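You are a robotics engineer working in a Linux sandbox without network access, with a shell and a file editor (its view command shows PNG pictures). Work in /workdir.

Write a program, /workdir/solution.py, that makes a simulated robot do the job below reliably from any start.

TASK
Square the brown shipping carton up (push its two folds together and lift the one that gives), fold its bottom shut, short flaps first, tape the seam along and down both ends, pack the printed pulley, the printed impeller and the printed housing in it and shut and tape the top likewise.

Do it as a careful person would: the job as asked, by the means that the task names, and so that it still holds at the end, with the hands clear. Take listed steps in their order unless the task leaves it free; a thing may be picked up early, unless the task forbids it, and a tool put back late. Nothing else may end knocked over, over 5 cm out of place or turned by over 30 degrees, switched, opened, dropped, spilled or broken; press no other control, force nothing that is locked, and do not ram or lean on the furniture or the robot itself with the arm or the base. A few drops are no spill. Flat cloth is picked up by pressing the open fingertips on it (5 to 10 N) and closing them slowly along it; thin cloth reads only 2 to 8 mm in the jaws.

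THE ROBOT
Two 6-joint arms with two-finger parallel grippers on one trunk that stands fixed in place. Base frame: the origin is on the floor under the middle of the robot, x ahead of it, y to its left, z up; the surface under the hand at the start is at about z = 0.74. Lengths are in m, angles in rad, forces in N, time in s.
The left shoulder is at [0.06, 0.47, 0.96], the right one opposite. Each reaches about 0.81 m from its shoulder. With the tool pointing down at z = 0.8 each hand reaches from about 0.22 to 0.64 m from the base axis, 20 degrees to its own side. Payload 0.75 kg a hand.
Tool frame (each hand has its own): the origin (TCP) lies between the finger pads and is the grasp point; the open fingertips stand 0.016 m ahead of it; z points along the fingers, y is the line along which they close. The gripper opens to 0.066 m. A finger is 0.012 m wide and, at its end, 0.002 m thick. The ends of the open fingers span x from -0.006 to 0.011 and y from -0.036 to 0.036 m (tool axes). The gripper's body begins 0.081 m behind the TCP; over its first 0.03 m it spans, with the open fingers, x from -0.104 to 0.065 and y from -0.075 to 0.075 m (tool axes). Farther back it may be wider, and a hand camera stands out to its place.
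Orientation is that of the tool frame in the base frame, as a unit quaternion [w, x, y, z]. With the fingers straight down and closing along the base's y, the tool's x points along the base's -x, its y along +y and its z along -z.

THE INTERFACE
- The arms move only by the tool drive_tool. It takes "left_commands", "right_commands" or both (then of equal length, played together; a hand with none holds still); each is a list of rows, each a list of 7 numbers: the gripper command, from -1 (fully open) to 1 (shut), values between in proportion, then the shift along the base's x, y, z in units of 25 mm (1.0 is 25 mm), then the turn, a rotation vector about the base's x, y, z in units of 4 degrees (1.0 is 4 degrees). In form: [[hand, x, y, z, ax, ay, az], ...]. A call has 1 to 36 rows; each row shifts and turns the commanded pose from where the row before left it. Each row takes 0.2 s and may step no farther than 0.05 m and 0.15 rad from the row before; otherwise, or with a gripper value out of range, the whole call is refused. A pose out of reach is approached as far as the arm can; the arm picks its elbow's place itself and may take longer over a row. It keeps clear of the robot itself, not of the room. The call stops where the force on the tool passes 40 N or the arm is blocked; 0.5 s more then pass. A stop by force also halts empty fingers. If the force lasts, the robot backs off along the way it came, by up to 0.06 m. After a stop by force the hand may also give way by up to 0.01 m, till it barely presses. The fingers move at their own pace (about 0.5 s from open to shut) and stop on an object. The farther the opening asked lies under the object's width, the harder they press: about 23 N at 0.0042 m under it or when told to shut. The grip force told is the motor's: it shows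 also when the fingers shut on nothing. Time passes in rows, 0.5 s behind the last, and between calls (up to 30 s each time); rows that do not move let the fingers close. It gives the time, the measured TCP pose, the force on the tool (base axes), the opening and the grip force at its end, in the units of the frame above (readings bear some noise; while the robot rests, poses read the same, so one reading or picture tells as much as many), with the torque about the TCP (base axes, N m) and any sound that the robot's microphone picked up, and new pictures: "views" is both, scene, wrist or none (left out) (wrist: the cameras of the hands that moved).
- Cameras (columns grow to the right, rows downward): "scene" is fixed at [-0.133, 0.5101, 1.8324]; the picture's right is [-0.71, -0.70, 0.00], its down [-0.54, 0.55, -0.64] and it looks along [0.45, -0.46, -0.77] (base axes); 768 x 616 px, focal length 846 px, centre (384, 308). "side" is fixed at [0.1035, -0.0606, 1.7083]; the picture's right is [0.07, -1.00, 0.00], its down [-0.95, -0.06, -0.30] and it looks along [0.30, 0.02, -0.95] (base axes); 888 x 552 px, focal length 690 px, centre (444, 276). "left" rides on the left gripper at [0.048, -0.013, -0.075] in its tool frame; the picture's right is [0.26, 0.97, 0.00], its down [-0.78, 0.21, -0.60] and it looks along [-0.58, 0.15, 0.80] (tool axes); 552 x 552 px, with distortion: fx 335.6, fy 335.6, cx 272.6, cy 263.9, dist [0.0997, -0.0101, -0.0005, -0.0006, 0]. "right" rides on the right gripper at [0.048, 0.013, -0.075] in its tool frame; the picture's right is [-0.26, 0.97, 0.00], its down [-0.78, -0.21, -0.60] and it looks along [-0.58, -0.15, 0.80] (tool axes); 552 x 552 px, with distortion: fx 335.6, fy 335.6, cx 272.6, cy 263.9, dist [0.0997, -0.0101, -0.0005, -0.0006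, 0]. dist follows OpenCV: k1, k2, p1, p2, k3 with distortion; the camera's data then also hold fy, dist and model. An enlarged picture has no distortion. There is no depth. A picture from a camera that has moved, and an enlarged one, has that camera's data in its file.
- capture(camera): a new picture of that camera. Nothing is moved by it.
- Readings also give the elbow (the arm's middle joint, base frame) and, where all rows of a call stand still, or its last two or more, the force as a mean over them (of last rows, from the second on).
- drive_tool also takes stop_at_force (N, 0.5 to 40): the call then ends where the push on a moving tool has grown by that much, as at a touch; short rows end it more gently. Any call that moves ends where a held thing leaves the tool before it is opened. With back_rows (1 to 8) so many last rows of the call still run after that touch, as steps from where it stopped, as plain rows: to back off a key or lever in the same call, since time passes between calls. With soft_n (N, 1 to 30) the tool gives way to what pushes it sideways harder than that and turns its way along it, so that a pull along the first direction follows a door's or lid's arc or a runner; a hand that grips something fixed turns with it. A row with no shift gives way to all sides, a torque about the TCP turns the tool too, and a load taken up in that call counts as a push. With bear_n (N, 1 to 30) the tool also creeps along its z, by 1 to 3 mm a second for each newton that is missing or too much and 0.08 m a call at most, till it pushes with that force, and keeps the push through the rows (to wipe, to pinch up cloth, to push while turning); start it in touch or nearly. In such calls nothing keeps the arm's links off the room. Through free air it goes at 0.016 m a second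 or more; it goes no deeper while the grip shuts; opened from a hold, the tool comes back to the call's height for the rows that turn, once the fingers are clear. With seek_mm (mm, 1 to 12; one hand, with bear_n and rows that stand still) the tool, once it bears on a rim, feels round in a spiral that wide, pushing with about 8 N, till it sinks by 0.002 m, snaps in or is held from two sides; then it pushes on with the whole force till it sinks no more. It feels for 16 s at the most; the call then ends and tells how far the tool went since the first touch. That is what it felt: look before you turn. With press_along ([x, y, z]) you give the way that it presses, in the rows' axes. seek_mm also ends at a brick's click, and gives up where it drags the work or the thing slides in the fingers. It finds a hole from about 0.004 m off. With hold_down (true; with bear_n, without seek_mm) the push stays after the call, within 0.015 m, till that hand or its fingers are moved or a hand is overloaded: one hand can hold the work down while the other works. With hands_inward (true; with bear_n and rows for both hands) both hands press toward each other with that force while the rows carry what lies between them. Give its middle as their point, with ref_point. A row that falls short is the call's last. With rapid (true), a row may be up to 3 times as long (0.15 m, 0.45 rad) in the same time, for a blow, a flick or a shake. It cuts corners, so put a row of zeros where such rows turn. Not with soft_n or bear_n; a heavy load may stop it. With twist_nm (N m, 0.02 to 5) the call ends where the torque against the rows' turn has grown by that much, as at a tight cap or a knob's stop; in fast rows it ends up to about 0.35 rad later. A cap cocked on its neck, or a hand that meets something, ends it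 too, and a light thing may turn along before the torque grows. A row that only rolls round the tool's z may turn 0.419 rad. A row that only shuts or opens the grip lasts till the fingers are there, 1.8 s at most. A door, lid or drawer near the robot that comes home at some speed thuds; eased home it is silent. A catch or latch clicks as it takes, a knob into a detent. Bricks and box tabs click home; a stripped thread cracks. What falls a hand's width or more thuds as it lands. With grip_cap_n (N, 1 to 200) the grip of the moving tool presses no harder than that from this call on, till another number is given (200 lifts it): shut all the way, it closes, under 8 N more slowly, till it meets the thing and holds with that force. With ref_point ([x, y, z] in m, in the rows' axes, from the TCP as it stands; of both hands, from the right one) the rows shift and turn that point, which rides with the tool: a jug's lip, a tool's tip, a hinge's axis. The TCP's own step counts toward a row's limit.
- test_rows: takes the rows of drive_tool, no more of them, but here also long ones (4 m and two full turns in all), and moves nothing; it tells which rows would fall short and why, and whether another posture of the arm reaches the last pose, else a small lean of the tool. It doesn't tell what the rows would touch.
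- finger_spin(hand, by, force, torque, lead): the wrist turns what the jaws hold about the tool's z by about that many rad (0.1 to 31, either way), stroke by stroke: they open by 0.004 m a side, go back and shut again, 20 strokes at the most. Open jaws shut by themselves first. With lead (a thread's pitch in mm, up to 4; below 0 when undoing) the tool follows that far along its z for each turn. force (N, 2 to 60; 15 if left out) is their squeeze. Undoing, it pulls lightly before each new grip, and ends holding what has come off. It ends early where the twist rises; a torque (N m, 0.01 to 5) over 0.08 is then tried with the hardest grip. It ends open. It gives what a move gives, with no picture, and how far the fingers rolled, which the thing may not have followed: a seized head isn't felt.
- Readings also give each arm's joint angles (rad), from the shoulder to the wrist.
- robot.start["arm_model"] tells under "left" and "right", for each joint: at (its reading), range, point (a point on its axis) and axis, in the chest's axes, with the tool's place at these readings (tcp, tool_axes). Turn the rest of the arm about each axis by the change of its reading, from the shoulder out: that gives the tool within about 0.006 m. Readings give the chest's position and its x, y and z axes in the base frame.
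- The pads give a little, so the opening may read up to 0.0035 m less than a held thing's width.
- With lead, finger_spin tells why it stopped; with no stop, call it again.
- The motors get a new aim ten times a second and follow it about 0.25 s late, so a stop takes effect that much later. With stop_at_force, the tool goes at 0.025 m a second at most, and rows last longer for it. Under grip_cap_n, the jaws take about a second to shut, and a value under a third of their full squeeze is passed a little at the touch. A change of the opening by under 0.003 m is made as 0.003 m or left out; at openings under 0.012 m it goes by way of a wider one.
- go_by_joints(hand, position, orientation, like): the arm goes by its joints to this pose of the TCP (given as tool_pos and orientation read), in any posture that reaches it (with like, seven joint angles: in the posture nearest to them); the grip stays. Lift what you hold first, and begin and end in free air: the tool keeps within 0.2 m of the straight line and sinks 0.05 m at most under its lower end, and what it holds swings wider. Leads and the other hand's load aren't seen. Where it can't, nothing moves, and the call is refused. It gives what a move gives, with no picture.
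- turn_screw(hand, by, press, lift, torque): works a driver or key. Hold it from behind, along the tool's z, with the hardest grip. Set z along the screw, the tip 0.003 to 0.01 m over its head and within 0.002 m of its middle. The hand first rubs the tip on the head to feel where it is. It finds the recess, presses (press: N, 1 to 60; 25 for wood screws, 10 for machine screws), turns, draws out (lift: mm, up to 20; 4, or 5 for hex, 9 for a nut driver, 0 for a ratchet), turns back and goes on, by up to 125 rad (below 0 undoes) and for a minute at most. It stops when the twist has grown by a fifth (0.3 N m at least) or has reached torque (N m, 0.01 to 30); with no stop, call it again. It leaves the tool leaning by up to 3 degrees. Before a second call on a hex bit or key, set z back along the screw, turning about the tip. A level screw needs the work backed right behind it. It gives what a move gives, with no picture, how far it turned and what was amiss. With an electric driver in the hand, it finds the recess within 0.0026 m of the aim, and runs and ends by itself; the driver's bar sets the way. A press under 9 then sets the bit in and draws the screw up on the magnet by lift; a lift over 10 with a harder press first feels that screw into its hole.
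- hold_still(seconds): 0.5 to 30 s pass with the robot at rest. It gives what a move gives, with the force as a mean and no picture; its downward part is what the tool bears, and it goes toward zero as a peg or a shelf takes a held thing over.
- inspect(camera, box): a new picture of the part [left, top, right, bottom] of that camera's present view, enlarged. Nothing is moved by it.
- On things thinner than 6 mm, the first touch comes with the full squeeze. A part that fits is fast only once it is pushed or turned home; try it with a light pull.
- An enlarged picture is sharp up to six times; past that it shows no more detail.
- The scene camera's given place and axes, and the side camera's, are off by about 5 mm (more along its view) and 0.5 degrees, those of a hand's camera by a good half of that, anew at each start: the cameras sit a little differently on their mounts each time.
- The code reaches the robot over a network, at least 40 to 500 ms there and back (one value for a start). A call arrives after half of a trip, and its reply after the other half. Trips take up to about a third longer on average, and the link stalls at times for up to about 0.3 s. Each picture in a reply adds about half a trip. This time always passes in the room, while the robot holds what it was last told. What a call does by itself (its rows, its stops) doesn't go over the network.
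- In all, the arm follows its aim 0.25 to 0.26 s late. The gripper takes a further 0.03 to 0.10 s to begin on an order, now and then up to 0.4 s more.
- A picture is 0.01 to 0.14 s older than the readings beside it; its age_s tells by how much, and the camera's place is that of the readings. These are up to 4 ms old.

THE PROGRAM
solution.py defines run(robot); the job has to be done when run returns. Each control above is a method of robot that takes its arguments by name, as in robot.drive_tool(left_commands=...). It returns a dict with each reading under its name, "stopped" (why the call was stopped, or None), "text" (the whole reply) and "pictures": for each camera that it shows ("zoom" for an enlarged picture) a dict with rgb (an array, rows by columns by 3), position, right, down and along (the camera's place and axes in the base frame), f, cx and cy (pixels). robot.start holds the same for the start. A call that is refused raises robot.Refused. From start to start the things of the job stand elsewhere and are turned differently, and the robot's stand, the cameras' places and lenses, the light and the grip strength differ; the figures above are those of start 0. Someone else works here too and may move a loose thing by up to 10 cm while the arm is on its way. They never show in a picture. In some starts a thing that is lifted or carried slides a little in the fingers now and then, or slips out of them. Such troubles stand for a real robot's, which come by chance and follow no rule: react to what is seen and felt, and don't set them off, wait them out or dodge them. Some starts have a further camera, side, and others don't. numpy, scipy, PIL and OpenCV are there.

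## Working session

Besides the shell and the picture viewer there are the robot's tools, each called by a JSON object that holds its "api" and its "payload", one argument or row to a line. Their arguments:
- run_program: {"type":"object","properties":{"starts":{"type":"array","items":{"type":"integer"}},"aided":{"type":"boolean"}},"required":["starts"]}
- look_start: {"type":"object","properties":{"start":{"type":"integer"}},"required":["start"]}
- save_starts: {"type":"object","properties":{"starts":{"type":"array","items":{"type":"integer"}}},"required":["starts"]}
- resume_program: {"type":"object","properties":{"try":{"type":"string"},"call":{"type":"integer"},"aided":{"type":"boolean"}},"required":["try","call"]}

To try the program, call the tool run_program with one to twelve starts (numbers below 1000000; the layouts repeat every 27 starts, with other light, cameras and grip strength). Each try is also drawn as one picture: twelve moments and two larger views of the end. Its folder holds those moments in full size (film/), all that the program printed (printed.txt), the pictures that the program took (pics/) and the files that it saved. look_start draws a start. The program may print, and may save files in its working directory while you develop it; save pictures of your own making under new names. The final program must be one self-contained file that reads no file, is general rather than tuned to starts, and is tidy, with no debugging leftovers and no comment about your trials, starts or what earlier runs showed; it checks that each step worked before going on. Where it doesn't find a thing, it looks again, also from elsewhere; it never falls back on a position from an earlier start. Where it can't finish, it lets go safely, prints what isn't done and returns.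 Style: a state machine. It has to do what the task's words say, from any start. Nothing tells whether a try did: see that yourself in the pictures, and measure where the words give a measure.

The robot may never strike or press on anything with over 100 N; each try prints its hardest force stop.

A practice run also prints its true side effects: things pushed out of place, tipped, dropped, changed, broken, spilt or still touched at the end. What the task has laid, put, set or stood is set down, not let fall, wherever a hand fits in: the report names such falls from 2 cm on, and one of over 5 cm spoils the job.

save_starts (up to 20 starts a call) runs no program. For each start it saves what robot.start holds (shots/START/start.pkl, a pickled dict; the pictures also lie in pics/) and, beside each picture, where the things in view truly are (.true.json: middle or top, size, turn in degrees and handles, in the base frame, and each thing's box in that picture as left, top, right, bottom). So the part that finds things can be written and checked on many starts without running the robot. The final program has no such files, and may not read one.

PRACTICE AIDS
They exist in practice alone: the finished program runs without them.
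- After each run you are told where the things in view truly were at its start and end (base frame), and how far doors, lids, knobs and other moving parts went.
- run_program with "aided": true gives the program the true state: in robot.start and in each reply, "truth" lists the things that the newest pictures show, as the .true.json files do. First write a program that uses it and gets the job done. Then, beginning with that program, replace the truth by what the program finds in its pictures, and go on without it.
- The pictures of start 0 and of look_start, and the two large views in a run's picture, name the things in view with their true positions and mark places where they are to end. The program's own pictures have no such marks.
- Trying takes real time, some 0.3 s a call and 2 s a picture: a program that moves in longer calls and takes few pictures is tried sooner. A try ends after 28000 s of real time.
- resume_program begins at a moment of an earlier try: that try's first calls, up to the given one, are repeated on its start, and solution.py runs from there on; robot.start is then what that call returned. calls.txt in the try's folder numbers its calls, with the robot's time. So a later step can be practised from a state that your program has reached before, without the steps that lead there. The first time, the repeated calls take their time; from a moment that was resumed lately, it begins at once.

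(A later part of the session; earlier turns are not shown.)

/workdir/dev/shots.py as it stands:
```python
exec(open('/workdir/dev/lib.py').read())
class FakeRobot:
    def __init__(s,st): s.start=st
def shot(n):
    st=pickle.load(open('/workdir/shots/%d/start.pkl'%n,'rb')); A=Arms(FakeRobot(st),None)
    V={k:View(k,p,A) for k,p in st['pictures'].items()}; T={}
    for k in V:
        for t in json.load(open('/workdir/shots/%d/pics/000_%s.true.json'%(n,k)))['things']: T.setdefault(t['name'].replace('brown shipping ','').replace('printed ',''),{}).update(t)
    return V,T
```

```bash
cd /workdir && cat src/20_arms.py && cat dev/j.py dev/x.py dev/mk.sh dev/v.sh dev/ed.py
```

```text
# -------------------------------------------------------------------- arms

OPEN, SHUT = -1.0, 1.0
ROW_SHIFT, ROW_TURN, ROWS = 0.045, 0.14, 36
DRAG = np.radians([0.2, 0.65, 0.6, 0.2, 0.25, 0.3])  # how far friction keeps each joint behind its command
STIFFNESS = vec(70, 280, 260, 22, 65, 13)  # of the joints, N m a rad
ARCHES = [vec(out, up, 0, 0, 0, 0) for out, up in  # of the waist and the shoulder
          ((0, 0), (0, 0.12), (0.12, 0), (0.1, 0.12), (0, 0.25), (0.25, 0), (0.2, 0.25), (0, 0.4), (0.3, 0.4))]
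SAG = 9.0  # the arm hangs under its command as if this force pulled at the wrist


def opening(width):
    """The gripper command for this gap between the fingers."""
    return 1 - 2 * min(width / 0.066, 1)


def torques(hand, q, push, contact, weight, centre):
    """The joint torques that hold up the arm and a weight and make the contact point push with this force."""
    def work(q):
        tool, _, wrist = links(hand, q)
        return (tool @ contact) @ push + (tool @ centre)[2] * weight + tool.p[2] + SAG * wrist[2]

    here = work(q)
    return vec(*((work(q + step) - here) / 1e-5 for step in np.eye(6) * 1e-5))


class Arms:
    """Moves the hands to true poses: the joints' zero errors, their give and their friction are made up for."""

    def __init__(self, robot, crowding):
        self.robot, self.reading, self.crowding = robot, robot.start, crowding
        self.zero = {hand: np.zeros(6) for hand in HANDS}
        self.grip = {hand: OPEN if self.gap(hand) > 0.06 else SHUT for hand in HANDS}
        self.sent, self.aim, self.lead, self.trim, self.push = {}, {}, {}, {}, {}
        self.contact = {hand: EZ * TIP for hand in HANDS}
        self.load = {hand: (0.0, np.zeros(3)) for hand in HANDS}
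        for hand in HANDS:
            self.restart(hand)

    def restart(self, hand):
        """The robot's command has fallen back to about where the hand is."""
        self.sent[hand], self.aim[hand] = self.told_pose(hand), self.joints(hand)
        self.lead[hand], self.trim[hand], self.push[hand] = np.zeros(6), np.zeros(6), np.zeros(3)

    def give(self, hand):
        return torques(hand, self.aim[hand], self.push[hand], self.contact[hand], *self.load[hand]) / STIFFNESS

    def command(self, hand):
        """The pose to ask for, so that the joints get to their aim and the hand pushes as it should."""
        return forward(hand, self.aim[hand] - self.zero[hand] + self.lead[hand] + self.trim[hand] + self.give(hand))

    def advance(self, hand, q, push):
        """Takes a new aim and push. Friction works against the way in which either changes."""
        step, give = q - self.aim[hand], self.give(hand)
        self.aim[hand], self.push[hand] = q, push
        self.lead[hand] = np.clip(self.lead[hand] + 4 * step + self.give(hand) - give, -DRAG, DRAG)
        self.trim[hand] = self.trim[hand] * math.exp(-norm(step) / 0.7)

    def anchor(self, hand, q):
        """Goes to these joint angles by an absolute command, so that later steps count from a known pose."""
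        self.restart(hand)
        self.aim[hand] = q
        pose = self.command(hand)
        x, y, z, w = Rotation.from_matrix(pose.R).as_quat().tolist()
        self.reading = self.robot.go_by_joints(hand=hand, position=pose.p.tolist(), orientation=[w, x, y, z],
                                               like=np.insert(q - self.zero[hand], 2, 0).tolist())
        self.sent[hand] = pose
        self.check([hand])

    def check(self, hands):
        if self.reading["stopped"]:
            for hand in hands:
                self.restart(hand)
            raise Trouble(self.reading["stopped"])

    def heard(self, sound):
        return sound in str(self.reading.get("heard"))

    def set_zero(self, hand, zero):
        self.aim[hand] = self.aim[hand] + zero - self.zero[hand]
        self.zero[hand] = zero

    def told_pose(self, hand):
        w, x, y, z = self.reading[hand + "_orientation"]
        return Pose(self.reading[hand + "_tool_pos"], Rotation.from_quat([x, y, z, w]).as_matrix())

    def told_joints(self, hand):
        return np.delete(np.array(self.reading[hand + "_joint angles"], float), 2)

    def joints(self, hand):
        return self.told_joints(hand) + self.zero[hand]

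    def pose(self, hand):
        return forward(hand, self.joints(hand))

    def goal(self, hand):
        return forward(hand, self.aim[hand])

    def miss(self, hand):
        """How far the hand stands from its goal."""
        return self.pose(hand).p - self.goal(hand).p

    def gap(self, hand):
        return self.reading[hand + "_finger_gap"]

    @staticmethod
    def solve(hand, pose):
        q = inverse(hand, pose)
        if q is None:
            raise Trouble("the %s hand cannot reach %s" % (hand, np.round(pose.p, 3)))
        return q

    def play(self, tracks, push=None, rest=0, **options):
        """Plays lists of joint angles, one a row, while the pushes change to those given."""
        moving = max(len(track) for track in tracks.values())
        ramps = {hand: (push or {}).get(hand, self.push[hand]) for hand in tracks}
        ramps = {hand: ramp if np.ndim(ramp) == 2 else np.linspace(self.push[hand], ramp, moving + 1)[1:]
                 for hand, ramp in ramps.items()}
        for first in range(0, moving + rest, ROWS):
            commands = {}
            for hand, track in tracks.items():
                rows = commands[hand + "_commands"] = []
                for i in range(first, min(moving + rest, first + ROWS)):
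                    self.advance(hand, track[min(i, len(track) - 1)], ramps[hand][min(i, moving - 1)])
                    was, now = self.sent[hand], self.command(hand)
                    shift, angle = was.apart(now)
                    self.sent[hand] = now = was.toward(now, 1 / max(1, shift / 0.0495, angle / 0.149))
                    rows.append([self.grip[hand], *((now.p - was.p) / 0.025).tolist(),
                                 *(turn_of(now.R @ was.R.T) / rad(4)).tolist()])
            self.reading = self.robot.drive_tool(**commands, **options)
            self.check(tracks)

    def follow(self, paths, step=ROW_SHIFT, twist=ROW_TURN, pushes=None, **options):
        """The hands pass through their lists of poses together, on straight lines, with a push for each pose."""
        last = {hand: self.goal(hand) for hand in paths}
        tracks, ramps = {hand: [] for hand in paths}, {hand: [self.push[hand]] for hand in pushes or ()}
        for i in range(max(len(path) for path in paths.values())):
            goals = {hand: path[min(i, len(path) - 1)] for hand, path in paths.items()}
            spans = [last[hand].apart(goals[hand]) for hand in paths]
            count = max(1, *(math.ceil(max(shift / step, angle / twist)) for shift, angle in spans))
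            for count in (count, 2 * count, 3 * count):  # near a straight wrist the joints need more time
                legs = {hand: [self.solve(hand, last[hand].toward(goals[hand], k / count)) for k in range(count + 1)]
                        for hand in paths}
                if np.abs(np.diff(list(legs.values()), axis=1)).max() < 0.3:
                    break
            for hand in paths:
                tracks[hand] += legs[hand][1:]
            for hand, ramp in ramps.items():
                ramp += list(np.linspace(ramp[-1], pushes[hand][i], count + 1)[1:])
            last = goals
        if pushes:
            options["push"] = {hand: ramp[1:] for hand, ramp in ramps.items()}
        self.play(tracks, **options)

    def move(self, goals, **options):
        self.follow({hand: [goal] for hand, goal in goals.items()}, **options)

    def shift(self, shifts, **options):
        self.move({hand: self.goal(hand) + shift for hand, shift in shifts.items()}, **options)

    def route(self, hand, goal, beside):
        """A way by the joints while the other hand takes the way beside it; it arches where it would pass near things."""
        start, end = self.aim[hand], self.solve(hand, goal) if isinstance(goal, Pose) else goal
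        crowding, ts, options = self.crowding(hand), np.linspace(0, 1, len(beside))[:, None], []
        for arch in ARCHES:
            way = np.clip(start + ts * (end - start) - np.sin(ts * math.pi) * arch, *JOINT_RANGE.T)
            cost = sum(crowding(forward(hand, q), forward(OTHER[hand], other)) for q, other in zip(way[1:-1], beside[1:-1]))
            options.append((cost + 0.01 * norm(arch), way))
            if cost < 0.001 or norm(end - start) < 0.05:
                break
        return min(options, key=lambda option: option[0])[1]

    def swing(self, goals, **options):
        """The hands go to poses, or to joint angles, by their joints."""
        ways, effort = {hand: np.tile(self.aim[hand], (21, 1)) for hand in HANDS}, np.full(20, 1e-6)
        for hand in list(goals) * len(goals):
            ways[hand] = self.route(hand, goals[hand], ways[OTHER[hand]])
        for hand in goals:
            poses = [forward(hand, q) for q in ways[hand]]
            spans = np.array([a.apart(b) for a, b in zip(poses, poses[1:])]) / (ROW_SHIFT, ROW_TURN)
            effort = np.column_stack([effort, spans, np.abs(np.diff(ways[hand], axis=0)) / 0.2]).max(1)
        spent = np.cumsum([0, *effort])
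        marks = np.linspace(0, spent[-1], math.ceil(spent[-1]) + 1)[1:]
        self.play({hand: np.column_stack([np.interp(marks, spent, angles) for angles in ways[hand].T]) for hand in goals},
                  **options)

    def descend(self, goals, height, **options):
        """The hands swing to places above their goals and come straight down."""
        self.swing({hand: above(hand, goal, height) for hand, goal in goals.items()})
        self.move(goals, **options)

    def rise(self, hands, height, **options):
        self.move({hand: above(hand, self.goal(hand), height) for hand in hands}, **options)

    def press(self, push, rows=4, **options):
        """The hands keep their aims and change how they push."""
        self.play({hand: [self.aim[hand]] * rows for hand in push}, push=push, **options)

    def bear_down(self, forces, rounds=6):
        """The hands go down until they bear on something with these forces. Gives how far above their aims that is."""
        before = {hand: self.goal(hand).p[2] for hand in forces}
        self.press({hand: self.push[hand] * (1, 1, 0) - EZ * force for hand, force in forces.items()})
        for _ in range(rounds):
            shifts = {hand: EZ * self.miss(hand)[2] for hand in forces if abs(self.miss(hand)[2]) > 0.001}
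            if not shifts:
                break
            self.shift(shifts)
        return {hand: EZ * (self.pose(hand).p[2] - before[hand]) for hand in forces}

    def set_grip(self, grips, **options):
        self.grip.update(grips)
        self.play({hand: [self.aim[hand]] * 2 for hand in grips}, **options)

    def settle(self, hands, within=0.0015, tries=3):
        """Corrects what is left of the joints' errors, in free air."""
        for _ in range(tries):
            off = [hand for hand in hands if norm(self.miss(hand)) > within]
            if not off:
                break
            for hand in off:
                error = self.aim[hand] - self.joints(hand)
                error[np.abs(error) < rad(0.1)] = 0
                self.trim[hand] = self.trim[hand] + error
                self.lead[hand] = np.where(error * self.lead[hand] < 0, 0.5 * DRAG * np.sign(error), self.lead[hand])
            self.play({hand: [self.aim[hand]] for hand in off})




# ---- dev harness
import pickle,time,os,base64,zlib,traceback,sys
np.set_printoptions(precision=3,suppress=True,linewidth=190)
TR={}; LOG=[]; RESUME=None; FIX=True; STOP=None; MAXT=6; DUMP=True; VERB=(); TRACE=(); TRACE_ROWS=4; TRACE_CAM='side'
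TRACE_IF=lambda J: any(norm(p)>.1 for p in J.arms.push.values())
class Proxy:
    def __init__(s,robot,n=0): s._r=robot; s.n=n; s.start=robot.start; s.Refused=robot.Refused; s.job=None
    def __getattr__(s,k):
        f=getattr(s._r,k)
        def g(**a):
            s.n+=1; r=f(**a); J=s.job
            for t in r.get('truth') or (): t['call']=s.n; TR[t['name'].replace('brown shipping ','').replace('printed ','')]=t
            if k!='capture' and J is not None:
                A=J.arms; A.reading=r
                LOG.append(dict(n=s.n,state=J.state,line=[f.lineno for f in traceback.extract_stack() if f.name not in('g','run','play','follow','move','<module>','wrapped')][-3:],aim=dict(A.aim),zero=dict(A.zero),push=dict(A.push),r={x:y for x,y in r.items() if x not in('pictures','truth')}))
                if J.state in VERB: show(J,'   ')
                if J.state in TRACE and k=='drive_tool' and TRACE_IF(J):
                    n=s.n; s.capture(camera=TRACE_CAM); T=truth_carton(s.n,J.true); J.true=T or J.true
                    print('  #%d'%n,*['%s%s m%s P%s'%(h[0],((A.pose(h)@A.contact[h])*1e3).round().astype(int),((A.pose(h)@A.contact[h]-A.goal(h)@A.contact[h])*1e3).round().astype(int),A.push[h].round().astype(int)) for h in HANDS],cs(T),r.get('heard') or '')
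            return r
        return g
def freeze(o):
    if isinstance(o,Proxy): return {'__cls__':'Proxy'}
    if isinstance(o,Counter): return {'__cls__':'Counter','v':dict(o)}
    if isinstance(o,dict): return {k:freeze(v) for k,v in o.items() if k not in('pictures','truth') and not callable(v)}
    if isinstance(o,(list,tuple)): return type(o)(freeze(v) for v in o)
    if type(o).__name__=='View': return {'__cls__':'View','name':o.name,'png':cv2.imencode('.png',o.rgb)[1],'focal':o.focal,'centre':o.centre,'size':o.size,'pose':freeze(o.pose),'joints':o.joints,'layers':{},'edge':o.edge,'robot':o.robot}
    if type(o).__name__ in globals() and hasattr(o,'__dict__'): return {'__cls__':type(o).__name__,**freeze(o.__dict__)}
    return o
def thaw(o,robot=None):
    if isinstance(o,dict):
        if o.get('__cls__')=='Proxy': return robot
        if o.get('__cls__')=='Counter': return Counter(o['v'])
        if '__cls__' in o:
            c=globals()[o['__cls__']]; x=c.__new__(c); x.__dict__.update({k:thaw(v,robot) for k,v in o.items() if k!='__cls__'})
            if c is View: x.rgb=cv2.imdecode(x.png,1)
            return x
        return {k:thaw(v,robot) for k,v in o.items()}
    if isinstance(o,(list,tuple)): return type(o)(thaw(v,robot) for v in o)
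    return o
def show(J,tag='',hands=HANDS):
    a=J.arms
    print(tag,'#%d'%J.robot.n,*['%s p%s miss%s g%.0f'%(h[0],np.round(a.pose(h).p*1e3).astype(int),np.round(a.miss(h)*1e3).astype(int),a.gap(h)*1e3) for h in hands],a.reading['stopped'] or '',a.reading.get('heard') or '')
def truth_carton(since,old=None,TR=TR):
    C=Carton(TOP,(0,0),0,old.square if old else 90,old.flaps if old else None); C.pose=Pose(np.zeros(3),np.eye(3)); pts={}
    for k,t in TR.items():
        w=k.split()
        if w[0]!='carton' or t['call']<since or 'centre' not in t: continue
        if len(w)==1: pts[0]=t['centre']
        elif w[1] not in WALLS: continue
        elif w[2]=='wall': pts[3*WALLS.index(w[1])]=t['centre']; C.square=180-t['now'] if w[1]=='back' else t['now']
        else: pts[3*WALLS.index(w[1])+(1 if w[2]=='top' else 2)]=t['centre']; C.flaps[w[1],TOP if w[2]=='top' else BOTTOM]=t['now']
    if len(pts)<3: return None
    Q=C.panels(); a=np.array([Q[k].mean(0) for k in pts]); b=np.array([pts[k] for k in pts])
    if np.linalg.svd(a-a.mean(0))[1][1]<.01: return None
    R=Rotation.align_vectors(b-b.mean(0),a-a.mean(0))[0].as_matrix(); C.pose=Pose(b.mean(0)-R@a.mean(0),R)
    D=C.moved(Pose(np.zeros(3),np.eye(3))); D.tilt=deg(D.pose.apart(C.pose)[1]); D.lift=C.pose.p[2]-D.pose.p[2]
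    return D
def cs(C):
    if C is None: return 'None'
    return '%s(%.0f,%.0f) y%.0f sq%.0f'%({1:'TOP',-1:'BOT'}.get(C.rest,C.rest),*(C.pose.p[:2]*1e3),deg(C.yaw),C.square)+('' if C.rest in WALLS else ' f%s'%[round(x) for x in C.upper(WALLS)])+(' TILT%.0f'%C.tilt if getattr(C,'tilt',0)>3 else '')
def cdiff(a,b):
    """Largest distance of a panel corner to the nearest true one."""
    A,B=a.panels().reshape(-1,3),b.panels().reshape(-1,3); return np.linalg.norm(A[:,None]-B,axis=-1).min(1).max()
def dump(J,kind,**d):
    if DUMP: pickle.dump(freeze(dict(state=J.state,views=J.seen,TR=dict(TR),n=J.robot.n,since=J.since,hands={h:J.arms.pose(h) for h in HANDS},**d)),open('%s_%03d.pkl'%(kind,J.robot.n),'wb'))
def tpart(J,name):
    t=TR.get(name); return t and t['call']>=J.since and t
def spy(name,report):
    f=globals()[name]
    def g(views,*a,**k):
        if spy.depth: return f(views,*a,**k)
        spy.depth+=1; t=time.process_time()
        try: r=f(views,*a,**k)
        finally: spy.depth-=1
        spy.job.seen=views; spy.job.cpu+=time.process_time()-t
        return report(spy.job,r,*a,**k)
    globals()[name]=g
spy.depth=0
def r_carton(kind):
    def rep(J,r,*a,**k):
        C=r[1] if isinstance(r,tuple) else r; T=truth_carton(J.since,J.true); J.true=T or J.true
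        d=cdiff(C,T) if C and T else 0; bad=T is not None and (C is None or d>.025)
        if kind!='follow' or bad or d>.012: print('    %s #%d'%(kind,J.robot.n),cs(C),'| true',cs(T),'d%.0f'%(d*1e3),'MISSEEN' if bad else '')
        dump(J,'c'+kind,args=a,result=C,true=T)
        if bad and FIX: return (0,T) if isinstance(r,tuple) else T
        return r
    return rep
def r_part(J,r,name,*a):
    t=tpart(J,name); d=r and t and (r[0].p[:2]-t['centre'][:2])*1e3; y=r and t and name=='housing' and deg(wrap(bearing(r[0].R[:,0])-rad(t['yaw']),math.pi))
    bad=bool(t and (r is None or norm(d)>10 or abs(y)>10 or r[1]!=(name!='housing')))
    if J.state!='choose' or bad: print('    %s #%d'%(name,J.robot.n),r and (r[0].p[:2]*1e3).round(),'err',None if d is None or d is False else np.round(d),y and round(y),t and t['tilt'] or '',('MISSEEN',t['centre']) if bad else '')
    if J.state!='choose': dump(J,'p'+name,args=a,result=r)
    return r
def r_gun(J,r,*a):
    t=tpart(J,'blue tape gun'); print('    gun #%d'%J.robot.n,r and ((r.p[:2]*1e3).round(),round(deg(bearing(r.R[:,0])),1)),'| true',t and (t['centre'],t['yaw'],t['tilt'])); dump(J,'gun',args=a,result=r)
    return r
def r_hold(J,r,*a):
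    print('    hold #%d dip %.1f'%(J.robot.n,deg(math.asin(-r.R[2,2]))),(r.p*1e3).round(1)); dump(J,'hold',args=a,result=r); return r
for _n,_r in dict(find_carton=r_carton('find'),find_flat_carton=r_carton('flat'),follow_carton=r_carton('follow'),fit_carton=r_carton('fit'),find_part=r_part,find_gun=r_gun,fit_hold=r_hold).items(): spy(_n,_r)
class Halt(BaseException): pass
STATES='calibrate survey choose clear lay square_up roll turn fold_short spread pack fold_long take_gun tape_far_wall tape_seam tape_near_wall cut return_gun finish'.split()
def run(robot):
    global print
    import builtins; real=builtins.print; out=open('log.txt','w')
    def print(*a,**k): k['file']=out; real(*a,**k); out.flush()
    robot=Proxy(robot); first='calibrate'; J=Job(robot); J.true=None; J.since=0; J.cpu=0; J.state=None
    if RESUME:
        robot.n,first,old=pickle.loads(zlib.decompress(base64.b64decode(RESUME))); old=thaw(old,robot); J.arms.__dict__.update(old.__dict__.pop('arms').__dict__); J.__dict__.update(old.__dict__); J.visits['trouble']=0; J.edge=J.edge or J.ground.edge
    robot.job=spy.job=J; J.seen=None
    def play(*a,f=J.arms.play,**k):
        global ROWS
        ROWS=TRACE_ROWS if J.state in TRACE and (k.get('push') or TRACE_IF(J)) else 36
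        return f(*a,**k)
    J.arms.play=play
    def pictures(*a,f=J.pictures):
        if J.state!='survey': J.since=robot.n+1
        return f(*a)
    J.pictures=pictures
    for name in STATES:
        def wrapped(f=getattr(J,name),name=name):
            J.state=name; J.seen=None
            if name!='calibrate':
                J.visits[name,len(J.taped)]-=1; pickle.dump((robot.n,name,freeze(J)),open('ck_%03d_%s.pkl'%(robot.n,name),'wb')); J.visits[name,len(J.taped)]+=1
            if name!='choose': print('>%s #%d t=%.0f'%(name,robot.n,J.arms.reading['clock']))
            if STOP and STOP(J,name) or J.visits['trouble']>=MAXT: raise Halt()
            return f()
        setattr(J,name,wrapped)
    try: J.run(first)
    except Halt: print('HALT')
    except Exception: traceback.print_exc(file=out); real('CRASH')
    print('END #%d t=%.0f cpu=%.0f'%(robot.n,J.arms.reading['clock'],J.cpu))
    pickle.dump(LOG,open('log.pkl','wb')); real('END',J.state,'#%d t=%.0f troubles'%(robot.n,J.arms.reading['clock']),J.visits['trouble'])
TRACE=('fold_long',); TRACE_ROWS=6
STOP=lambda J,name: name!='fold_long'
#!/bin/bash
# usage: dev/mk.sh [-r checkpoint.pkl] files...
cd /workdir; R=""
if [ "$1" = "-r" ]; then R=$2; shift 2; fi
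cat "$@" > solution.py
if [ -n "$R" ]; then python - "$R" >> solution.py <<'P'
import sys,zlib,base64
print("\nRESUME=%r"%base64.b64encode(zlib.compress(open(sys.argv[1],'rb').read())).decode())
P
fi
python -m py_compile solution.py
#!/bin/bash
# v.sh run [from-line-regex] : compact log
f=$(ls -d /workdir/runs/$1* | tail -1)/log.txt
sed -n "/${2:-.}/,\$p" $f | grep -v "err \[ *-\?[0-9]\. *-\?[0-9]\.\] \(False\|-\?[0-9]\) *[0-9]* *$" | sed 's/array//g; s/  */ /g; s/, /,/g' | cut -c1-${3:-150}
G,A,K,C,S,R,J=['/workdir/src/%s.py'%x for x in('10_geo','20_arms','30_cams','40_carton','50_sight','60_ground','70_job')]
def sub(f,a,b,n=1):
    s=open(f).read(); assert s.count(a)>=1,('missing',f,a); assert n==0 or s.count(a)==n,(f,a,s.count(a)); open(f,'w').write(s.replace(a,b))
def span(f,a,b,new):
    s=open(f).read(); i=s.index(a); j=s.index(b,i) if b else len(s); open(f,'w').write(s[:i]+new+s[j:])
```

```bash
cd /workdir && cat src/50_sight.py src/60_ground.py src/40_carton.py
```

```text
# ------------------------------------------------------------------- sight


def cylinder(u, v, radius, low, high):
    ring = np.linspace(0, 2 * math.pi, 20, endpoint=False)
    return np.array([[u + radius * math.cos(t), v + radius * math.sin(t), z] for z in (low, high) for t in ring])


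# A shape gives, for each colour, convex solids in the thing's own axes, with the origin on its underside.
PARTS = {"pulley": {"red": [cylinder(0, 0, 0.026, 0, 0.02), cylinder(0, 0, 0.01, 0, 0.03)]},
         "impeller": {"navy": [cylinder(0, 0, 0.0265, 0, 0.024)]},
         "housing": {"yellow": [block((-0.03, 0.03), (-0.02, 0.02), (0, 0.034)),
                                block((-0.038, 0.038), (-0.022, 0.022), (0, 0.003))]}}
ON_EDGE = Pose(vec(0, 0.013, 0.026), turn(EX * math.pi / 2))
TAPE_RUN = np.array([[u, v, z] for u, v in ((0.081, 0.0376), (0.1318, -0.0574), (0.138, -0.063)) for z in (0.004, 0.053)])
GUN = {"orange": [cylinder(0.0355, 0.009, 0.054, 0.004, 0.053), TAPE_RUN],
       "blue": [cylinder(0.0355, 0.009, 0.037, 0.05, 0.054), block((-0.153, -0.033), (-0.0285, -0.0085), (0.014, 0.044))]}
GUN_FRAME = block((-0.045, 0.155), (-0.063, 0.0), (0, 0.055))
WORKTOP = Map(0.005, (0.14, 0.72), (-0.8, 0.66))


def placed(x, y, yaw, z=TABLE):
    return Pose(vec(x, y, z), turn(EZ * yaw))


def climb(score, values, steps, halvings=4):
    """Seeks the highest score near the given values, one value at a time and in ever smaller steps."""
    values = np.array(values, float)
    best = score(values)
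    for k in range(halvings + 1):
        before = -math.inf
        while best > before:
            before = best
            for step in np.concatenate([np.diag(steps), -np.diag(steps)]) / 2 ** k:
                while (trial := score(values + step)) > best + 1e-6:
                    values, best = values + step, trial
    return best, values


def cover(views, shape, pose):
    """The evidence under a shape's outlines."""
    total = 0.0
    for view in views:
        for colour, solids in shape.items():
            window, mask = view.outline([pose @ solid for solid in solids])
            total += float((view.evidence(colour)[window] * mask).sum())
    return total


def likeness(views, shape, pose):
    """From 0 to 1: how well the two best views show the shape's colours inside its outlines and not around them."""
    marks = [0.0, 0.0]
    for view in views:
        inside = around = area = 0.0
        for colour, solids in shape.items():
            halo = 1 + int(0.012 * view.focal[0] / norm(pose.p - view.pose.p))
            window, mask = view.outline([pose @ solid for solid in solids], halo)
            seen = view.mask(colour)[window]
            inside += (seen * mask).sum()
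            around += (seen * (cv2.dilate(mask, box_kernel(2 * halo + 1)) - mask)).sum()
            area += mask.sum()
        marks.append((inside - around) / (area + 60))
    return float(np.mean(sorted(marks)[-2:]))


def spots(views, colour, z, radius, count, grid=WORKTOP):
    """The places where the views, laid over each other at that height, show most of a colour."""
    points = grid.at(z)
    votes = sum(view.sample(view.evidence(colour), points) for view in views)
    votes = cv2.GaussianBlur(votes, (0, 0), 0.5 * radius / grid.cell)
    found = []
    for _ in range(count):
        found.append(grid.xy[np.unravel_index(votes.argmax(), votes.shape)])
        votes[np.linalg.norm(grid.xy - found[-1], axis=-1) < 2.5 * radius] = -1e3
    return found


def around(place, reach):
    return Map(0.005, (place[0] - reach, place[0] + reach), (place[1] - reach, place[1] + reach))


def fit_shape(views, shape, places, yaws, z=TABLE):
    """The best pose of a shape that lies at one of the places, and its likeness."""
    fits = []
    for place in places:
        def score(values):
            return cover(views, shape, placed(*values, z))

        start = max((climb(score, [*place[:2], yaw], [0.008, 0.008, 0], 0) for yaw in yaws), key=lambda fit: fit[0])
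        pose = placed(*climb(score, start[1], [0.004, 0.004, 0.16 if len(yaws) > 1 else 0], 3)[1], z)
        fits.append((pose, likeness(views, shape, pose)))
    return max(fits, key=lambda fit: fit[1])


def find_part(views, name, gun, grid=WORKTOP, z=TABLE):
    """A part's pose, with its y along the line on which to grip it, and whether any line will do; or None."""
    shape, yaws = PARTS[name], np.radians([0, 30, 60, 90, 120, 150])
    (colour, solids), = shape.items()
    places = spots(views, colour, z + 0.018, 0.025, 5 if grid is WORKTOP else 2, grid)
    if gun:
        body = gun @ np.linspace((-0.15, -0.0185, 0), (0.06, 0.005, 0), 12)
        places = [place for place in places if np.linalg.norm(body[:, :2] - place, axis=1).min() > 0.05]
    if not places:
        return None
    pose, mark = fit_shape(views, shape, places, yaws if name == "housing" else [0], z)
    if name != "housing" and mark < 0.75:
        edge, edge_mark = fit_shape(views, {colour: [ON_EDGE @ solid for solid in solids]}, places, yaws, z)
        if edge_mark > max(mark + 0.1, 0.5):
            return edge, False
    return (pose, name != "housing") if mark > 0.4 else None


def find_gun(views, grid=WORKTOP):
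    """The pose of the tape gun as it lies on the table, or None."""
    hub = vec(0.0355, 0.009, 0)
    shape = {colour: [solid - hub for solid in solids] for colour, solids in GUN.items()}
    places = spots(views, "blue", TABLE + 0.053, 0.04, 4, grid)
    pose, mark = fit_shape(views, shape, places, np.radians(np.arange(0, 360, 15)))
    return pose - pose.R @ hub if mark > 0.3 else None


EDGE_STEPS = (np.arange(10) + 0.5) / 10


def carton_score(views, carton, edges=True):
    """How well the carton's outline covers brown, and how well its edges lie on edges of the pictures."""
    quads = carton.panels()
    total = cover(views, {"brown": quads}, Pose(np.zeros(3), np.eye(3)))
    if not edges:
        return total
    weights = np.ones((len(WALLS), 3, 4))
    weights[:, 0] = 0, 1, 0, 0
    weights[:, 1:, 0] = [[min(abs(carton.flaps[wall, end]) / 40, 1) for end in (TOP, BOTTOM)] for wall in WALLS]
    first, last = quads.reshape(-1, 3), np.roll(quads, -1, 1).reshape(-1, 3)
    points = first[:, None] + (last - first)[:, None] * EDGE_STEPS[:, None]
    origin, u, v = quads[:, 0], quads[:, 1] - quads[:, 0], quads[:, 3] - quads[:, 0]
    dual = np.linalg.inv(np.stack([u, v, np.cross(u, v)], -1))
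    local = np.einsum("qij,eskj->eski".replace("k", "q"), dual, points[:, :, None] - origin)
    for view in views:
        eye = np.einsum("qij,qj->qi", dual, view.pose.p - origin)
        share = local[..., 2] / (local[..., 2] - eye[:, 2] + 1e-12)
        hit = local[..., :2] + share[..., None] * (eye[:, :2] - local[..., :2])
        hidden = ((share > 0.004) & (share < 1) & (np.abs(hit - 0.5) < 0.49).all(-1)).any(-1)
        dx, dy = (view.pixel(last) - view.pixel(first)).T[..., None]
        length = np.hypot(dx, dy) + 1e-6
        xx, xy, yy = np.moveaxis(view.sample(view.slopes(), points), -1, 0)
        across = np.sqrt(np.maximum(xx * dy * dy - 2 * xy * dx * dy + yy * dx * dx, 0)) / length
        marks = (np.tanh(across / 0.04) - 0.3) * (~hidden & (xx > 0)) * np.minimum(length, 500)
        total += 0.8 * float(weights.ravel() @ marks.sum(-1))
    return total


def fit_carton(views, carton, walls=WALLS, squares=True, edges=True):
    """Fits the carton's place, its square and the upper flaps of these walls, starting from the one given."""
    keys = [(wall, carton.rest) for wall in walls if carton.rest not in WALLS + carton.taped]
    keys = [key for key in keys if key[0] in LONG_WALLS or min(carton.upper(LONG_WALLS)) < 30]

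    def build(values):
        return carton.but(place=values[:2], yaw=values[2], square=float(np.clip(values[3], 2, 135)),
                          flaps=dict(zip(keys, values[4:])))

    def rough(values):
        return carton_score(views, build(values), False)

    def fine(values):
        return carton_score(views, build(values)) - 15 * np.minimum(np.abs(values - start)[4:], 40).sum()

    start = values = vec(*carton.pose.p[:2], carton.yaw, carton.square, *(carton.flaps[key] for key in keys))
    steps = vec(0.004, 0.004, 0.04, 4 * squares, *[4] * len(keys))
    best, values = climb(rough, values, steps * (np.arange(len(steps)) < 4) * 4, 2)
    for _ in range((1 + bool(keys)) * edges):
        for i in range(4, len(values)):
            trials = [np.where(np.arange(len(values)) == i, angle, values) for angle in range(-75, 126, 3)]
            values = max(trials + [values], key=fine)
        best, values = climb(fine, values, steps, 3)
    return best, build(values)


def carton_likeness(views, carton):
    return likeness(views, {"brown": list(carton.panels() - carton.pose.p)}, Pose(carton.pose.p, np.eye(3)))


def best_carton(views, guesses, keep, walls=WALLS, squares=True):
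    """The guesses are fitted by their outlines, and the best of them by their edges too."""
    rough = sorted((fit_carton(views, guess, (), squares, False) for guess in guesses), key=lambda fit: -fit[0])
    kept = []
    for _, carton in rough:
        if len(kept) < keep and all(carton.rest != other.rest or carton.apart(other) > 0.01 for other in kept):
            kept.append(carton)
    return max((fit_carton(views, carton, walls, squares) for carton in kept), key=lambda fit: fit[0])


def find_flat_carton(views):
    guesses = [Carton("front", place, rad(yaw), 2) for place in spots(views, "brown", TABLE + 0.01, 0.12, 2)
               for yaw in (30, 90, 150)]
    carton = best_carton(views, guesses, 1, squares=False)[1]
    fits = [fit_carton(views, carton.but(yaw=carton.yaw + flip), squares=False) for flip in (0, math.pi)]
    carton = max(fits, key=lambda fit: fit[0])[1]
    return carton if carton_likeness(views, carton) > 0.6 else None


def find_carton(views, guesses, anyhow):
    """The carton, if it is much like one of the guesses (the likeliest first); with anyhow, also if it is not."""
    place, = spots(views, "brown", guesses[0].pose.p[2], 0.1, 1, around(guesses[0].pose.p, 0.25))
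    fits = [best_carton(views, [guess, guess.but(place=place)], 1) for guess in guesses]
    score, carton = max(fits, key=lambda fit: fit[0] * (1.02 if fit is fits[0] else 1))
    if anyhow:
        turns = [Pose(np.zeros(3), turn(EZ * rad(yaw)) @ turn(tumble)) for yaw in (0, 45, 90, 135)
                 for tumble in (0 * EZ, EX * math.pi / 2, EY * math.pi / 2, -EY * math.pi / 2)]
        others = [guesses[0].moved(motion).but(place=place) for motion in turns]
        other_score, other = best_carton(views, others + [others[0].but(square=20)], 3)
        carton = other if other_score > 1.03 * score else carton
    return carton if carton_likeness(views, carton) > (0.6 if anyhow else 0.78) else None


def follow_carton(views, carton):
    """The carton's present place, its shape being known."""
    place, = spots(views, "brown", carton.pose.p[2], 0.1, 1, around(carton.pose.p, 0.15))
    return best_carton(views, [carton, carton.but(place=place)], 2, (), False)[1]


def gun_hold(dip, u=-0.052, w=0.024):
    """The hand's pose in the gun's axes."""
    return Pose(vec(u, -0.0185, w), axes(slanted(EX, dip), y=-EY))


def fit_hold(views, tool, hold):
    """How the gun sits in the hand: it can swing between the pads and slide along them."""
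    def score(values):
        return cover(views, GUN, tool @ gun_hold(*values).inverse())

    start = deg(math.asin(-hold.R[2, 2])), hold.p[0], hold.p[2]
    return gun_hold(*climb(score, start, [4, 0.004, 0.002], 3)[1])


# ------------------------------------------------------------------ ground

HAND_BODY = np.concatenate(hand_solids(0.066))
STAND_EDGE, STAND_TOP = 0.165, 0.85  # the robot's own platform
BARE = np.where(WORKTOP.xy[..., 0] < STAND_EDGE, STAND_TOP, TABLE)
GRIP_HEIGHT = 0.022  # of the grasp point over a part's underside


def solids_of(shape, pose):
    return [pose @ solid for solids in shape.values() for solid in solids]


def stamp(heights, solids):
    """A height map with these solids standing on it."""
    heights = heights.copy()
    for solid in solids:
        mask = np.zeros(heights.shape, np.uint8)
        cv2.fillConvexPoly(mask, cv2.convexHull(np.stack(WORKTOP.index(solid)[::-1], -1).astype(np.int32)), 1)
        heights[mask > 0] = np.maximum(heights[mask > 0], solid[:, 2].max())
    return heights


def clearance(heights, points):
    """How far, up to 6 cm, the points stay from all that stands on a height map."""
    near = (heights > TABLE) & (np.linalg.norm(WORKTOP.xy - points[:, :2].mean(0), axis=-1) < 0.3)
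    near &= heights > points[:, 2].min() - 0.06
    aside = cdist(points[:, :2], WORKTOP.xy[near])
    return float(np.hypot(aside, np.maximum(points[:, 2:] - heights[near], 0)).min(initial=0.06))


def bare_table(views, z=TABLE):
    """The places of the worktop's map that the views, laid over each other at that height, show as table."""
    green = sum(view.sample(view.mask("table"), WORKTOP.at(z)) > 0.9 for view in views)
    seen = green > 0.22 * sum(view.sample(np.ones_like(view.mask("table")), WORKTOP.at(z)) for view in views)
    return cv2.morphologyEx(seen.astype(np.uint8), cv2.MORPH_CLOSE, box_kernel(3)) > 0


def table_edge(views):
    x, y = WORKTOP.xy[:, 0, 0], WORKTOP.xy[0, :, 1]
    return float(x[np.argmax(bare_table(views)[:, np.abs(y) < 0.55].mean(1) > 0.3)])


class Ground:
    """The heights of what stands on the table and is no part of the job, and the depth of the free room."""

    def __init__(self, views, edge, known):
        x, y = np.moveaxis(WORKTOP.xy, -1, 0)
        table = bare_table(views)
        job = cv2.dilate((stamp(np.zeros(x.shape), known) > 0).astype(np.uint8), box_kernel(9)) > 0
        end = y[0, np.argmax(table.mean(0) > 0.1)]
        taken = ~table & ~job & (x > edge + 0.02) & (y > end + 0.03)
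        taken = cv2.morphologyEx(taken.astype(np.uint8), cv2.MORPH_OPEN, box_kernel(3)) > 0
        behind = np.maximum.accumulate(taken, axis=0)
        slope = behind * 0.03 + 1.5 * WORKTOP.cell * np.cumsum(behind, axis=0)
        self.heights = np.maximum(TABLE + np.where(bare_table(views, TABLE + 0.05), 0.04 * taken, slope), BARE)
        self.depth = float(x[taken & (y > -0.12) & (y < 0.12)].min(initial=0.72))


def grips(hand, part, any_line, dips, skew=0):
    """The poses in which a hand can take a part that stands so, or set it down so."""
    angles = range(0, 360, 15) if any_line else {skew, -skew, 180 + skew, 180 - skew}
    poses = (Pose(part.p + EZ * GRIP_HEIGHT, leaning(part.R @ heading(rad(angle)), dip)) for dip in dips for angle in angles)
    return [pose for pose in poses if ease(hand, [pose + EZ * 0.09, pose]) > 0.03]


def roomiest(hand, poses, heights):
    """Of some poses the one with room for the hand, an easy posture and steep fingers; or None."""
    def worth(pose):
        room = min(clearance(heights, pose @ HAND_BODY), 0.02)
        return 100 * room + 2 * min(ease(hand, [pose]), 0.2) - pose.R[2, 2] - 0.05 * abs(inverse(hand, pose)[5])

    return max(poses, key=worth, default=None)


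# ------------------------------------------------------------------ carton

LONG, WIDE, FLAP, CARD = 0.22, 0.15, 0.075, 0.0035
WALLS = ("front", "left", "back", "right")
SHORT_WALLS, LONG_WALLS = ("left", "right"), ("front", "back")
CREASE = {"front": 0.0513, "back": 0.0513, "left": 0.0475, "right": 0.0475}  # from a wall's middle to its flaps
TOP, BOTTOM = 1, -1


class Carton:
    """The carton's place and shape. Its x runs to the left wall, y to the back wall and z to the top flaps.

    It rests with one end up (TOP or BOTTOM), or lies with a wall down. The angle between the front and the left
    wall is its square; a flap's angle is 0 in line with its wall and 90 when shut. Both are in degrees.
    """

    def __init__(self, rest, place, yaw, square=90.0, flaps=None, taped=()):
        self.rest, self.yaw, self.square, self.taped = rest, yaw, square, taped
        self.flaps = {key: 90.0 if key[1] in taped else (flaps or {}).get(key, 0.0)
                      for key in itertools.product(WALLS, (TOP, BOTTOM))}
        if rest in WALLS:
            middle, along, out, _ = self.wall(rest)
            R, height = np.array([along, np.cross(-out, along), -out]), middle @ out + CARD / 2
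        else:
            R = np.diag([1.0, rest, rest])
            height = max(CREASE[wall] + max(FLAP * math.cos(rad(self.flaps[wall, -rest])), CARD / 2) for wall in WALLS)
        self.pose = Pose(vec(place[0], place[1], TABLE + height), turn(EZ * yaw) @ R)

    def but(self, **changes):
        """A copy with some things changed."""
        flaps = {**self.flaps, **changes.pop("flaps", {})}
        kept = {"rest": self.rest, "place": self.pose.p, "yaw": self.yaw, "square": self.square, "taped": self.taped}
        return Carton(**{**kept, **changes}, flaps=flaps)

    def moved(self, motion):
        """The carton as it comes to rest after this motion."""
        pose = motion @ self.pose
        downs = {**{wall: self.wall(wall)[2] for wall in WALLS}, TOP: -EZ, BOTTOM: EZ}
        rest = min(downs, key=lambda key: pose.R[2] @ downs[key])
        along = pose.R @ (self.wall(rest)[1] if rest in WALLS else EX)
        return self.but(rest=rest, place=pose.p, yaw=bearing(along))

    def wall(self, name):
        """A wall's middle, its level direction and its outward normal in the carton's axes, and its length."""
        slant = vec(-math.cos(rad(self.square)), math.sin(rad(self.square)), 0)
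        sign = 1 if name in ("front", "left") else -1
        if name in LONG_WALLS:
            middle, along, length = -sign * slant * WIDE / 2, sign * EX, LONG
        else:
            middle, along, length = sign * EX * LONG / 2, sign * slant, WIDE
        out = vec(along[1], -along[0], 0)
        return middle + out * CARD / 2, along, out, length

    def hinge(self, name):
        """The middle of the crease of a wall's upper flap, and the wall's outward normal."""
        middle, _, out, _ = self.wall(name)
        return self.pose @ (middle + EZ * self.rest * CREASE[name]), self.pose.R @ out

    def facing(self, walls):
        """Which of two opposite walls faces which hand."""
        return dict(zip(HANDS, sorted(walls, key=lambda wall: -self.pose.R[1] @ self.wall(wall)[2])))

    def upper(self, walls):
        """The angles of these walls' upper flaps."""
        return [self.flaps[wall, self.rest] for wall in walls]

    def panels(self):
        """The corners of the walls and flaps: for each wall the wall itself, its top flap and its bottom flap."""
        quads = []
        for name in WALLS:
            middle, along, out, length = self.wall(name)
            side, rise = along * (length + CARD) / 2, EZ * CREASE[name]
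            quads.append([middle - side - rise, middle + side - rise, middle + side + rise, middle - side + rise])
            for end in (TOP, BOTTOM):
                angle, root, side = rad(self.flaps[name, end]), middle + rise * end, along * (length / 2 - 0.003)
                reach = (EZ * end * math.cos(angle) - out * math.sin(angle)) * FLAP
                quads.append([root - side, root + side, root + side + reach, root - side + reach])
        return self.pose @ np.array(quads)

    def apart(self, other):
        """The farthest that a corner of the walls lies from its like."""
        return float(np.linalg.norm(self.panels()[::3] - other.panels()[::3], axis=-1).max())
```

```bash
cd /workdir && cat dev/dry.py; dev/v.sh 050_start125 take_gun 200 | head -40; cat dev/lg.py
```

```text
"""Dry run: no physics. Finds exceptions, reach problems and hand-body collisions with the ground."""
exec(open('/workdir/dev/shots.py').read())
import traceback
DENSE=np.concatenate([HAND_BODY,block((0,),(-.034,0,.034),(.016,-.02)),block((-.022,.022),(-.04,.04),(-.075,))])
def carton_gap(C,pts):
    Q=C.panels(); o,u,v=Q[:,0],Q[:,1]-Q[:,0],Q[:,3]-Q[:,0]; d=pts[:,None]-o
    a=np.clip((d*u).sum(-1)/(u*u).sum(-1),0,1); b=np.clip((d*v).sum(-1)/(v*v).sum(-1),0,1)
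    return np.linalg.norm(d-a[...,None]*u-b[...,None]*v,axis=-1).min()
class Refused(Exception): pass
class Bot:
    Refused=Refused
    def __init__(s,st): s.start=st
class DryArms(Arms):
    t=0; worst=None; job=None
    def sync(s):
        r=s.reading=dict(s.reading); r['stopped']=None; r['heard']='rip snap'
        for h in HANDS:
            r[h+'_joint angles']=np.insert(s.aim[h]-s.zero[h],2,0).tolist()
            held=s.job.held.get(h)
            r[h+'_finger_gap']=np.mean(GAPS[held]) if held and s.grip[h]>.9 else (1-s.grip[h])/2*.066
    def anchor(s,h,q): s.aim[h]=q; s.sync(); s.t+=2
    swinging=False
    def swing(s,*a,**k):
        s.swinging=True
        try: Arms.swing(s,*a,**k)
        finally: s.swinging=False
    def play(s,tracks,push=None,rest=0,**o):
        n=max(len(t) for t in tracks.values()); s.t+=.2*(n+rest)+.8; J=s.job
        for i in range(n):
            for h,t in tracks.items():
                q=t[min(i,len(t)-1)]; jump=np.abs(q-s.aim[h]).max(); s.aim[h]=q; P=forward(h,q)
                m=min((q-JOINT_RANGE[:,0]).min(),(JOINT_RANGE[:,1]-q).min()); pts=P@HAND_BODY
                rec=J.rec.setdefault(J.state+('2' if J.taped else ''),dict(lim=9,q5=9,jump=0,table=9,ground=9,hands=9,swing=9))
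                if s.swinging and J.carton: rec['swing']=min(rec['swing'],carton_gap(J.expected or J.carton,np.concatenate([P@DENSE]+(solids_of(GUN,P@J.hold.inverse())+[P@J.hold.inverse()@ROLLER[None]] if J.held.get(h)=='gun' else []))))
                rec['lim']=min(rec['lim'],m); rec['q5']=min(rec['q5'],q[4]); rec['jump']=max(rec['jump'],jump)
                rec['table']=min(rec['table'],pts[4:,2].min()-TABLE)
                if J.ground is not None and P.p[2]<1.0: 
                    if J.held.get(h)=='gun': pts=np.concatenate([pts]+solids_of(GUN,P@J.hold.inverse())) if J.state not in('take_gun','return_gun') else pts
                    rec['ground']=min(rec['ground'],clearance(J.ground.heights,pts))
            a,b=(forward(h,s.aim[h])@HAND_BODY for h in HANDS); rec['hands']=min(rec['hands'],np.linalg.norm(a[:,None]-b,axis=-1).min())
        s.sync()
class G: pass
class Dry(Job):
    def __init__(s,n):
        st=pickle.load(open('/workdir/shots/%d/start.pkl'%n,'rb')); Job.__init__(s,Bot(st)); s.arms=DryArms(s.robot,s.crowding); s.arms.job=s; s.V,s.T=shot(n); s.rec={}; s.trail=[]; s.state=None
    def pictures(s,hands=HANDS,fixed=True): s.arms.t+=.6*(len(hands)+2); return []
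    def calibrate(s):
        for h in HANDS:
            s.arms.anchor(h,PARK); s.lookout[h]=lookouts(h,vec(s.middle,0,.82),[s.V[k].pose.p for k in s.fixed])
        return 'survey'
    def see_carton(s):
        s.withdraw(); s.pictures(); c=s.expected or s.carton; s.carton=c.but(yaw=np.float64(c.yaw+.01),square=np.float64(c.square),flaps={k:np.float64(v) for k,v in c.flaps.items()}); s.expected=None
    def confirm_carton(s): s.pictures()
    def is_inside(s,name):
        Job.is_inside(s,name); return True
def dry(n):
    global find_gun,find_part,find_flat_carton,Ground,fit_carton,fit_hold
    J=Dry(n); T=J.T; V=list(J.V.values()); g=T.get('blue tape gun')
    gun=placed(*g['centre'][:2],rad(g['yaw'])) if g else REAL['find_gun'](V) or placed(.45,-.5,0)
    c=T['carton']; yaw=rad(c['yaw']); flat=Carton('front',(0,0),yaw+math.pi,2); flat=flat.but(place=vec(*c['centre'])-flat.panels()[0].mean(0))
    parts={k:(placed(*T[k]['centre'][:2],rad(T[k]['yaw'])),k!='housing') for k in PARTS}
    find_gun=lambda *a: J.gun or gun
    find_part=lambda v,name,*a: J.parts.get(name) or parts[name]
    find_flat_carton=lambda v: flat
    def Ground(v,known):
        g=REAL['Ground'](V,known); x=WORKTOP.xy[...,0]; g.heights=np.where(x<STAND_EDGE,STAND_TOP,np.where((x>.6)&(WORKTOP.xy[...,1]>-.4),g.heights,TABLE)); g.depth=max(g.depth,.55); return g
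    fit_carton=lambda v,c,*a:(0,c)
    fit_hold=lambda v,t,h:h
    for name in [k for k in vars(Job) if k in 'calibrate survey choose clear lay square_up roll turn fold_short spread pack fold_long take_gun tape_far_wall tape_seam tape_near_wall cut return_gun finish'.split()]:
        def wrapped(f=getattr(J,name),name=name):
            J.state=name
            if name!='choose': J.trail.append(name)
            return f()
        setattr(J,name,wrapped)
    print('--',n,end=' ')
    try: J.run()
    except Exception: traceback.print_exc(file=sys.stdout)
    if J.ground: print('t=%.0f'%J.arms.t,'mid %.3f shelf %.2f edge %.2f depth %.2f'%(J.middle,J.shelf,J.ground.edge,J.ground.depth),' '.join(t for t in J.trail[2:] if not t.startswith('tape_')).replace('square_up roll fold_short turn fold_long take_gun cut return_gun roll spread','..').replace('turn fold_short turn fold_long take_gun cut return_gun finish','..'))
    for k,r in J.rec.items():
        bad={x:round(float(y),3) for x,y in r.items() if {'lim':y<.03,'q5':y<.3,'jump':y>.45,'table':y<.003 and k!='square_up','ground':y<.012,'hands':y<.015 and k[:9]!='fold_long','swing':y<.025}[x]}
        if bad: print('  ',k,bad)
    return J
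REAL={k:globals()[k] for k in('find_gun','Ground')}
if __name__=='__main__':
    for n in map(int,sys.argv[1:]): dry(n)
>take_gun #261 t=419
 gun #265 (([ 498.,-453.]),4.6) | true ([0.492,-0.454,0.769],5.0,0)
 gun #270 (([ 495.,-454.]),4.6) | true ([0.492,-0.454,0.769],5.0,0)
 hold #281 dip 51.5 [-60. -18.5 19.7]
>tape_far_wall #282 t=460
>tape_seam #298 t=482
>tape_near_wall #318 t=512
>cut #325 t=523
cut: the tape does not part
>return_gun #341 t=543
 gun #351 (([ 504.,-449.]),10.4) | true ([0.499,-0.451,0.769],10.0,0)
 find #356 BOT(418,-41) y11 sq88 f[80,90,82,90] | true BOT(421,-43) y11 sq88 f[90,90,90,90] d15 
>turn #356 t=574
turn: no flap is within reach
 find #371 BOT(419,-41) y12 sq88 f[79,90,80,90] | true BOT(421,-43) y11 sq88 f[90,90,90,90] d16 
>turn #371 t=591
turn: no flap is within reach
 find #386 BOT(419,-41) y12 sq88 f[79,90,81,90] | true BOT(421,-43) y11 sq88 f[90,90,90,90] d16 
>turn #386 t=607
turn: no flap is within reach
 find #401 BOT(419,-41) y12 sq88 f[78,90,80,90] | true BOT(421,-43) y11 sq88 f[90,90,90,90] d16 
>turn #401 t=623
turn: no flap is within reach
HALT
END #411 t=638 cpu=51
"""lg.py run first last : the moves of a run"""
exec(open('/workdir/dev/lib.py').read())
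L=pickle.load(open(rundir(sys.argv[1])+'/log.pkl','rb')); a,b=map(int,sys.argv[2:4]); hands=sys.argv[4:] or HANDS
for l in L:
    if a<=l['n']<=b:
        r=l['r']; out=[]
        for h in hands:
            P=forward(h,np.delete(r[h+'_joint angles'],2)+l['zero'][h]); G=forward(h,l['aim'][h]); t=P@(EZ*TIP)
            out.append('%s%s m%s g%.0f %s'%(h[0],(t*1e3).round().astype(int),((t-G@(EZ*TIP))*1e3).round().astype(int),r[h+'_finger_gap']*1e3,'P%s F%s'%(l['push'][h].round().astype(int),np.round(r[h+'_ft_force']).astype(int)) if norm(l['push'][h])>.1 or os.environ.get('F') else ''))
        print(' '.join(('%d %s %s %s %s'%(l['n'],l['state'][:2],' '.join(out),(r['stopped'] or '')[:30],r.get('heard') or '')).split()).replace('[ ','['))
```

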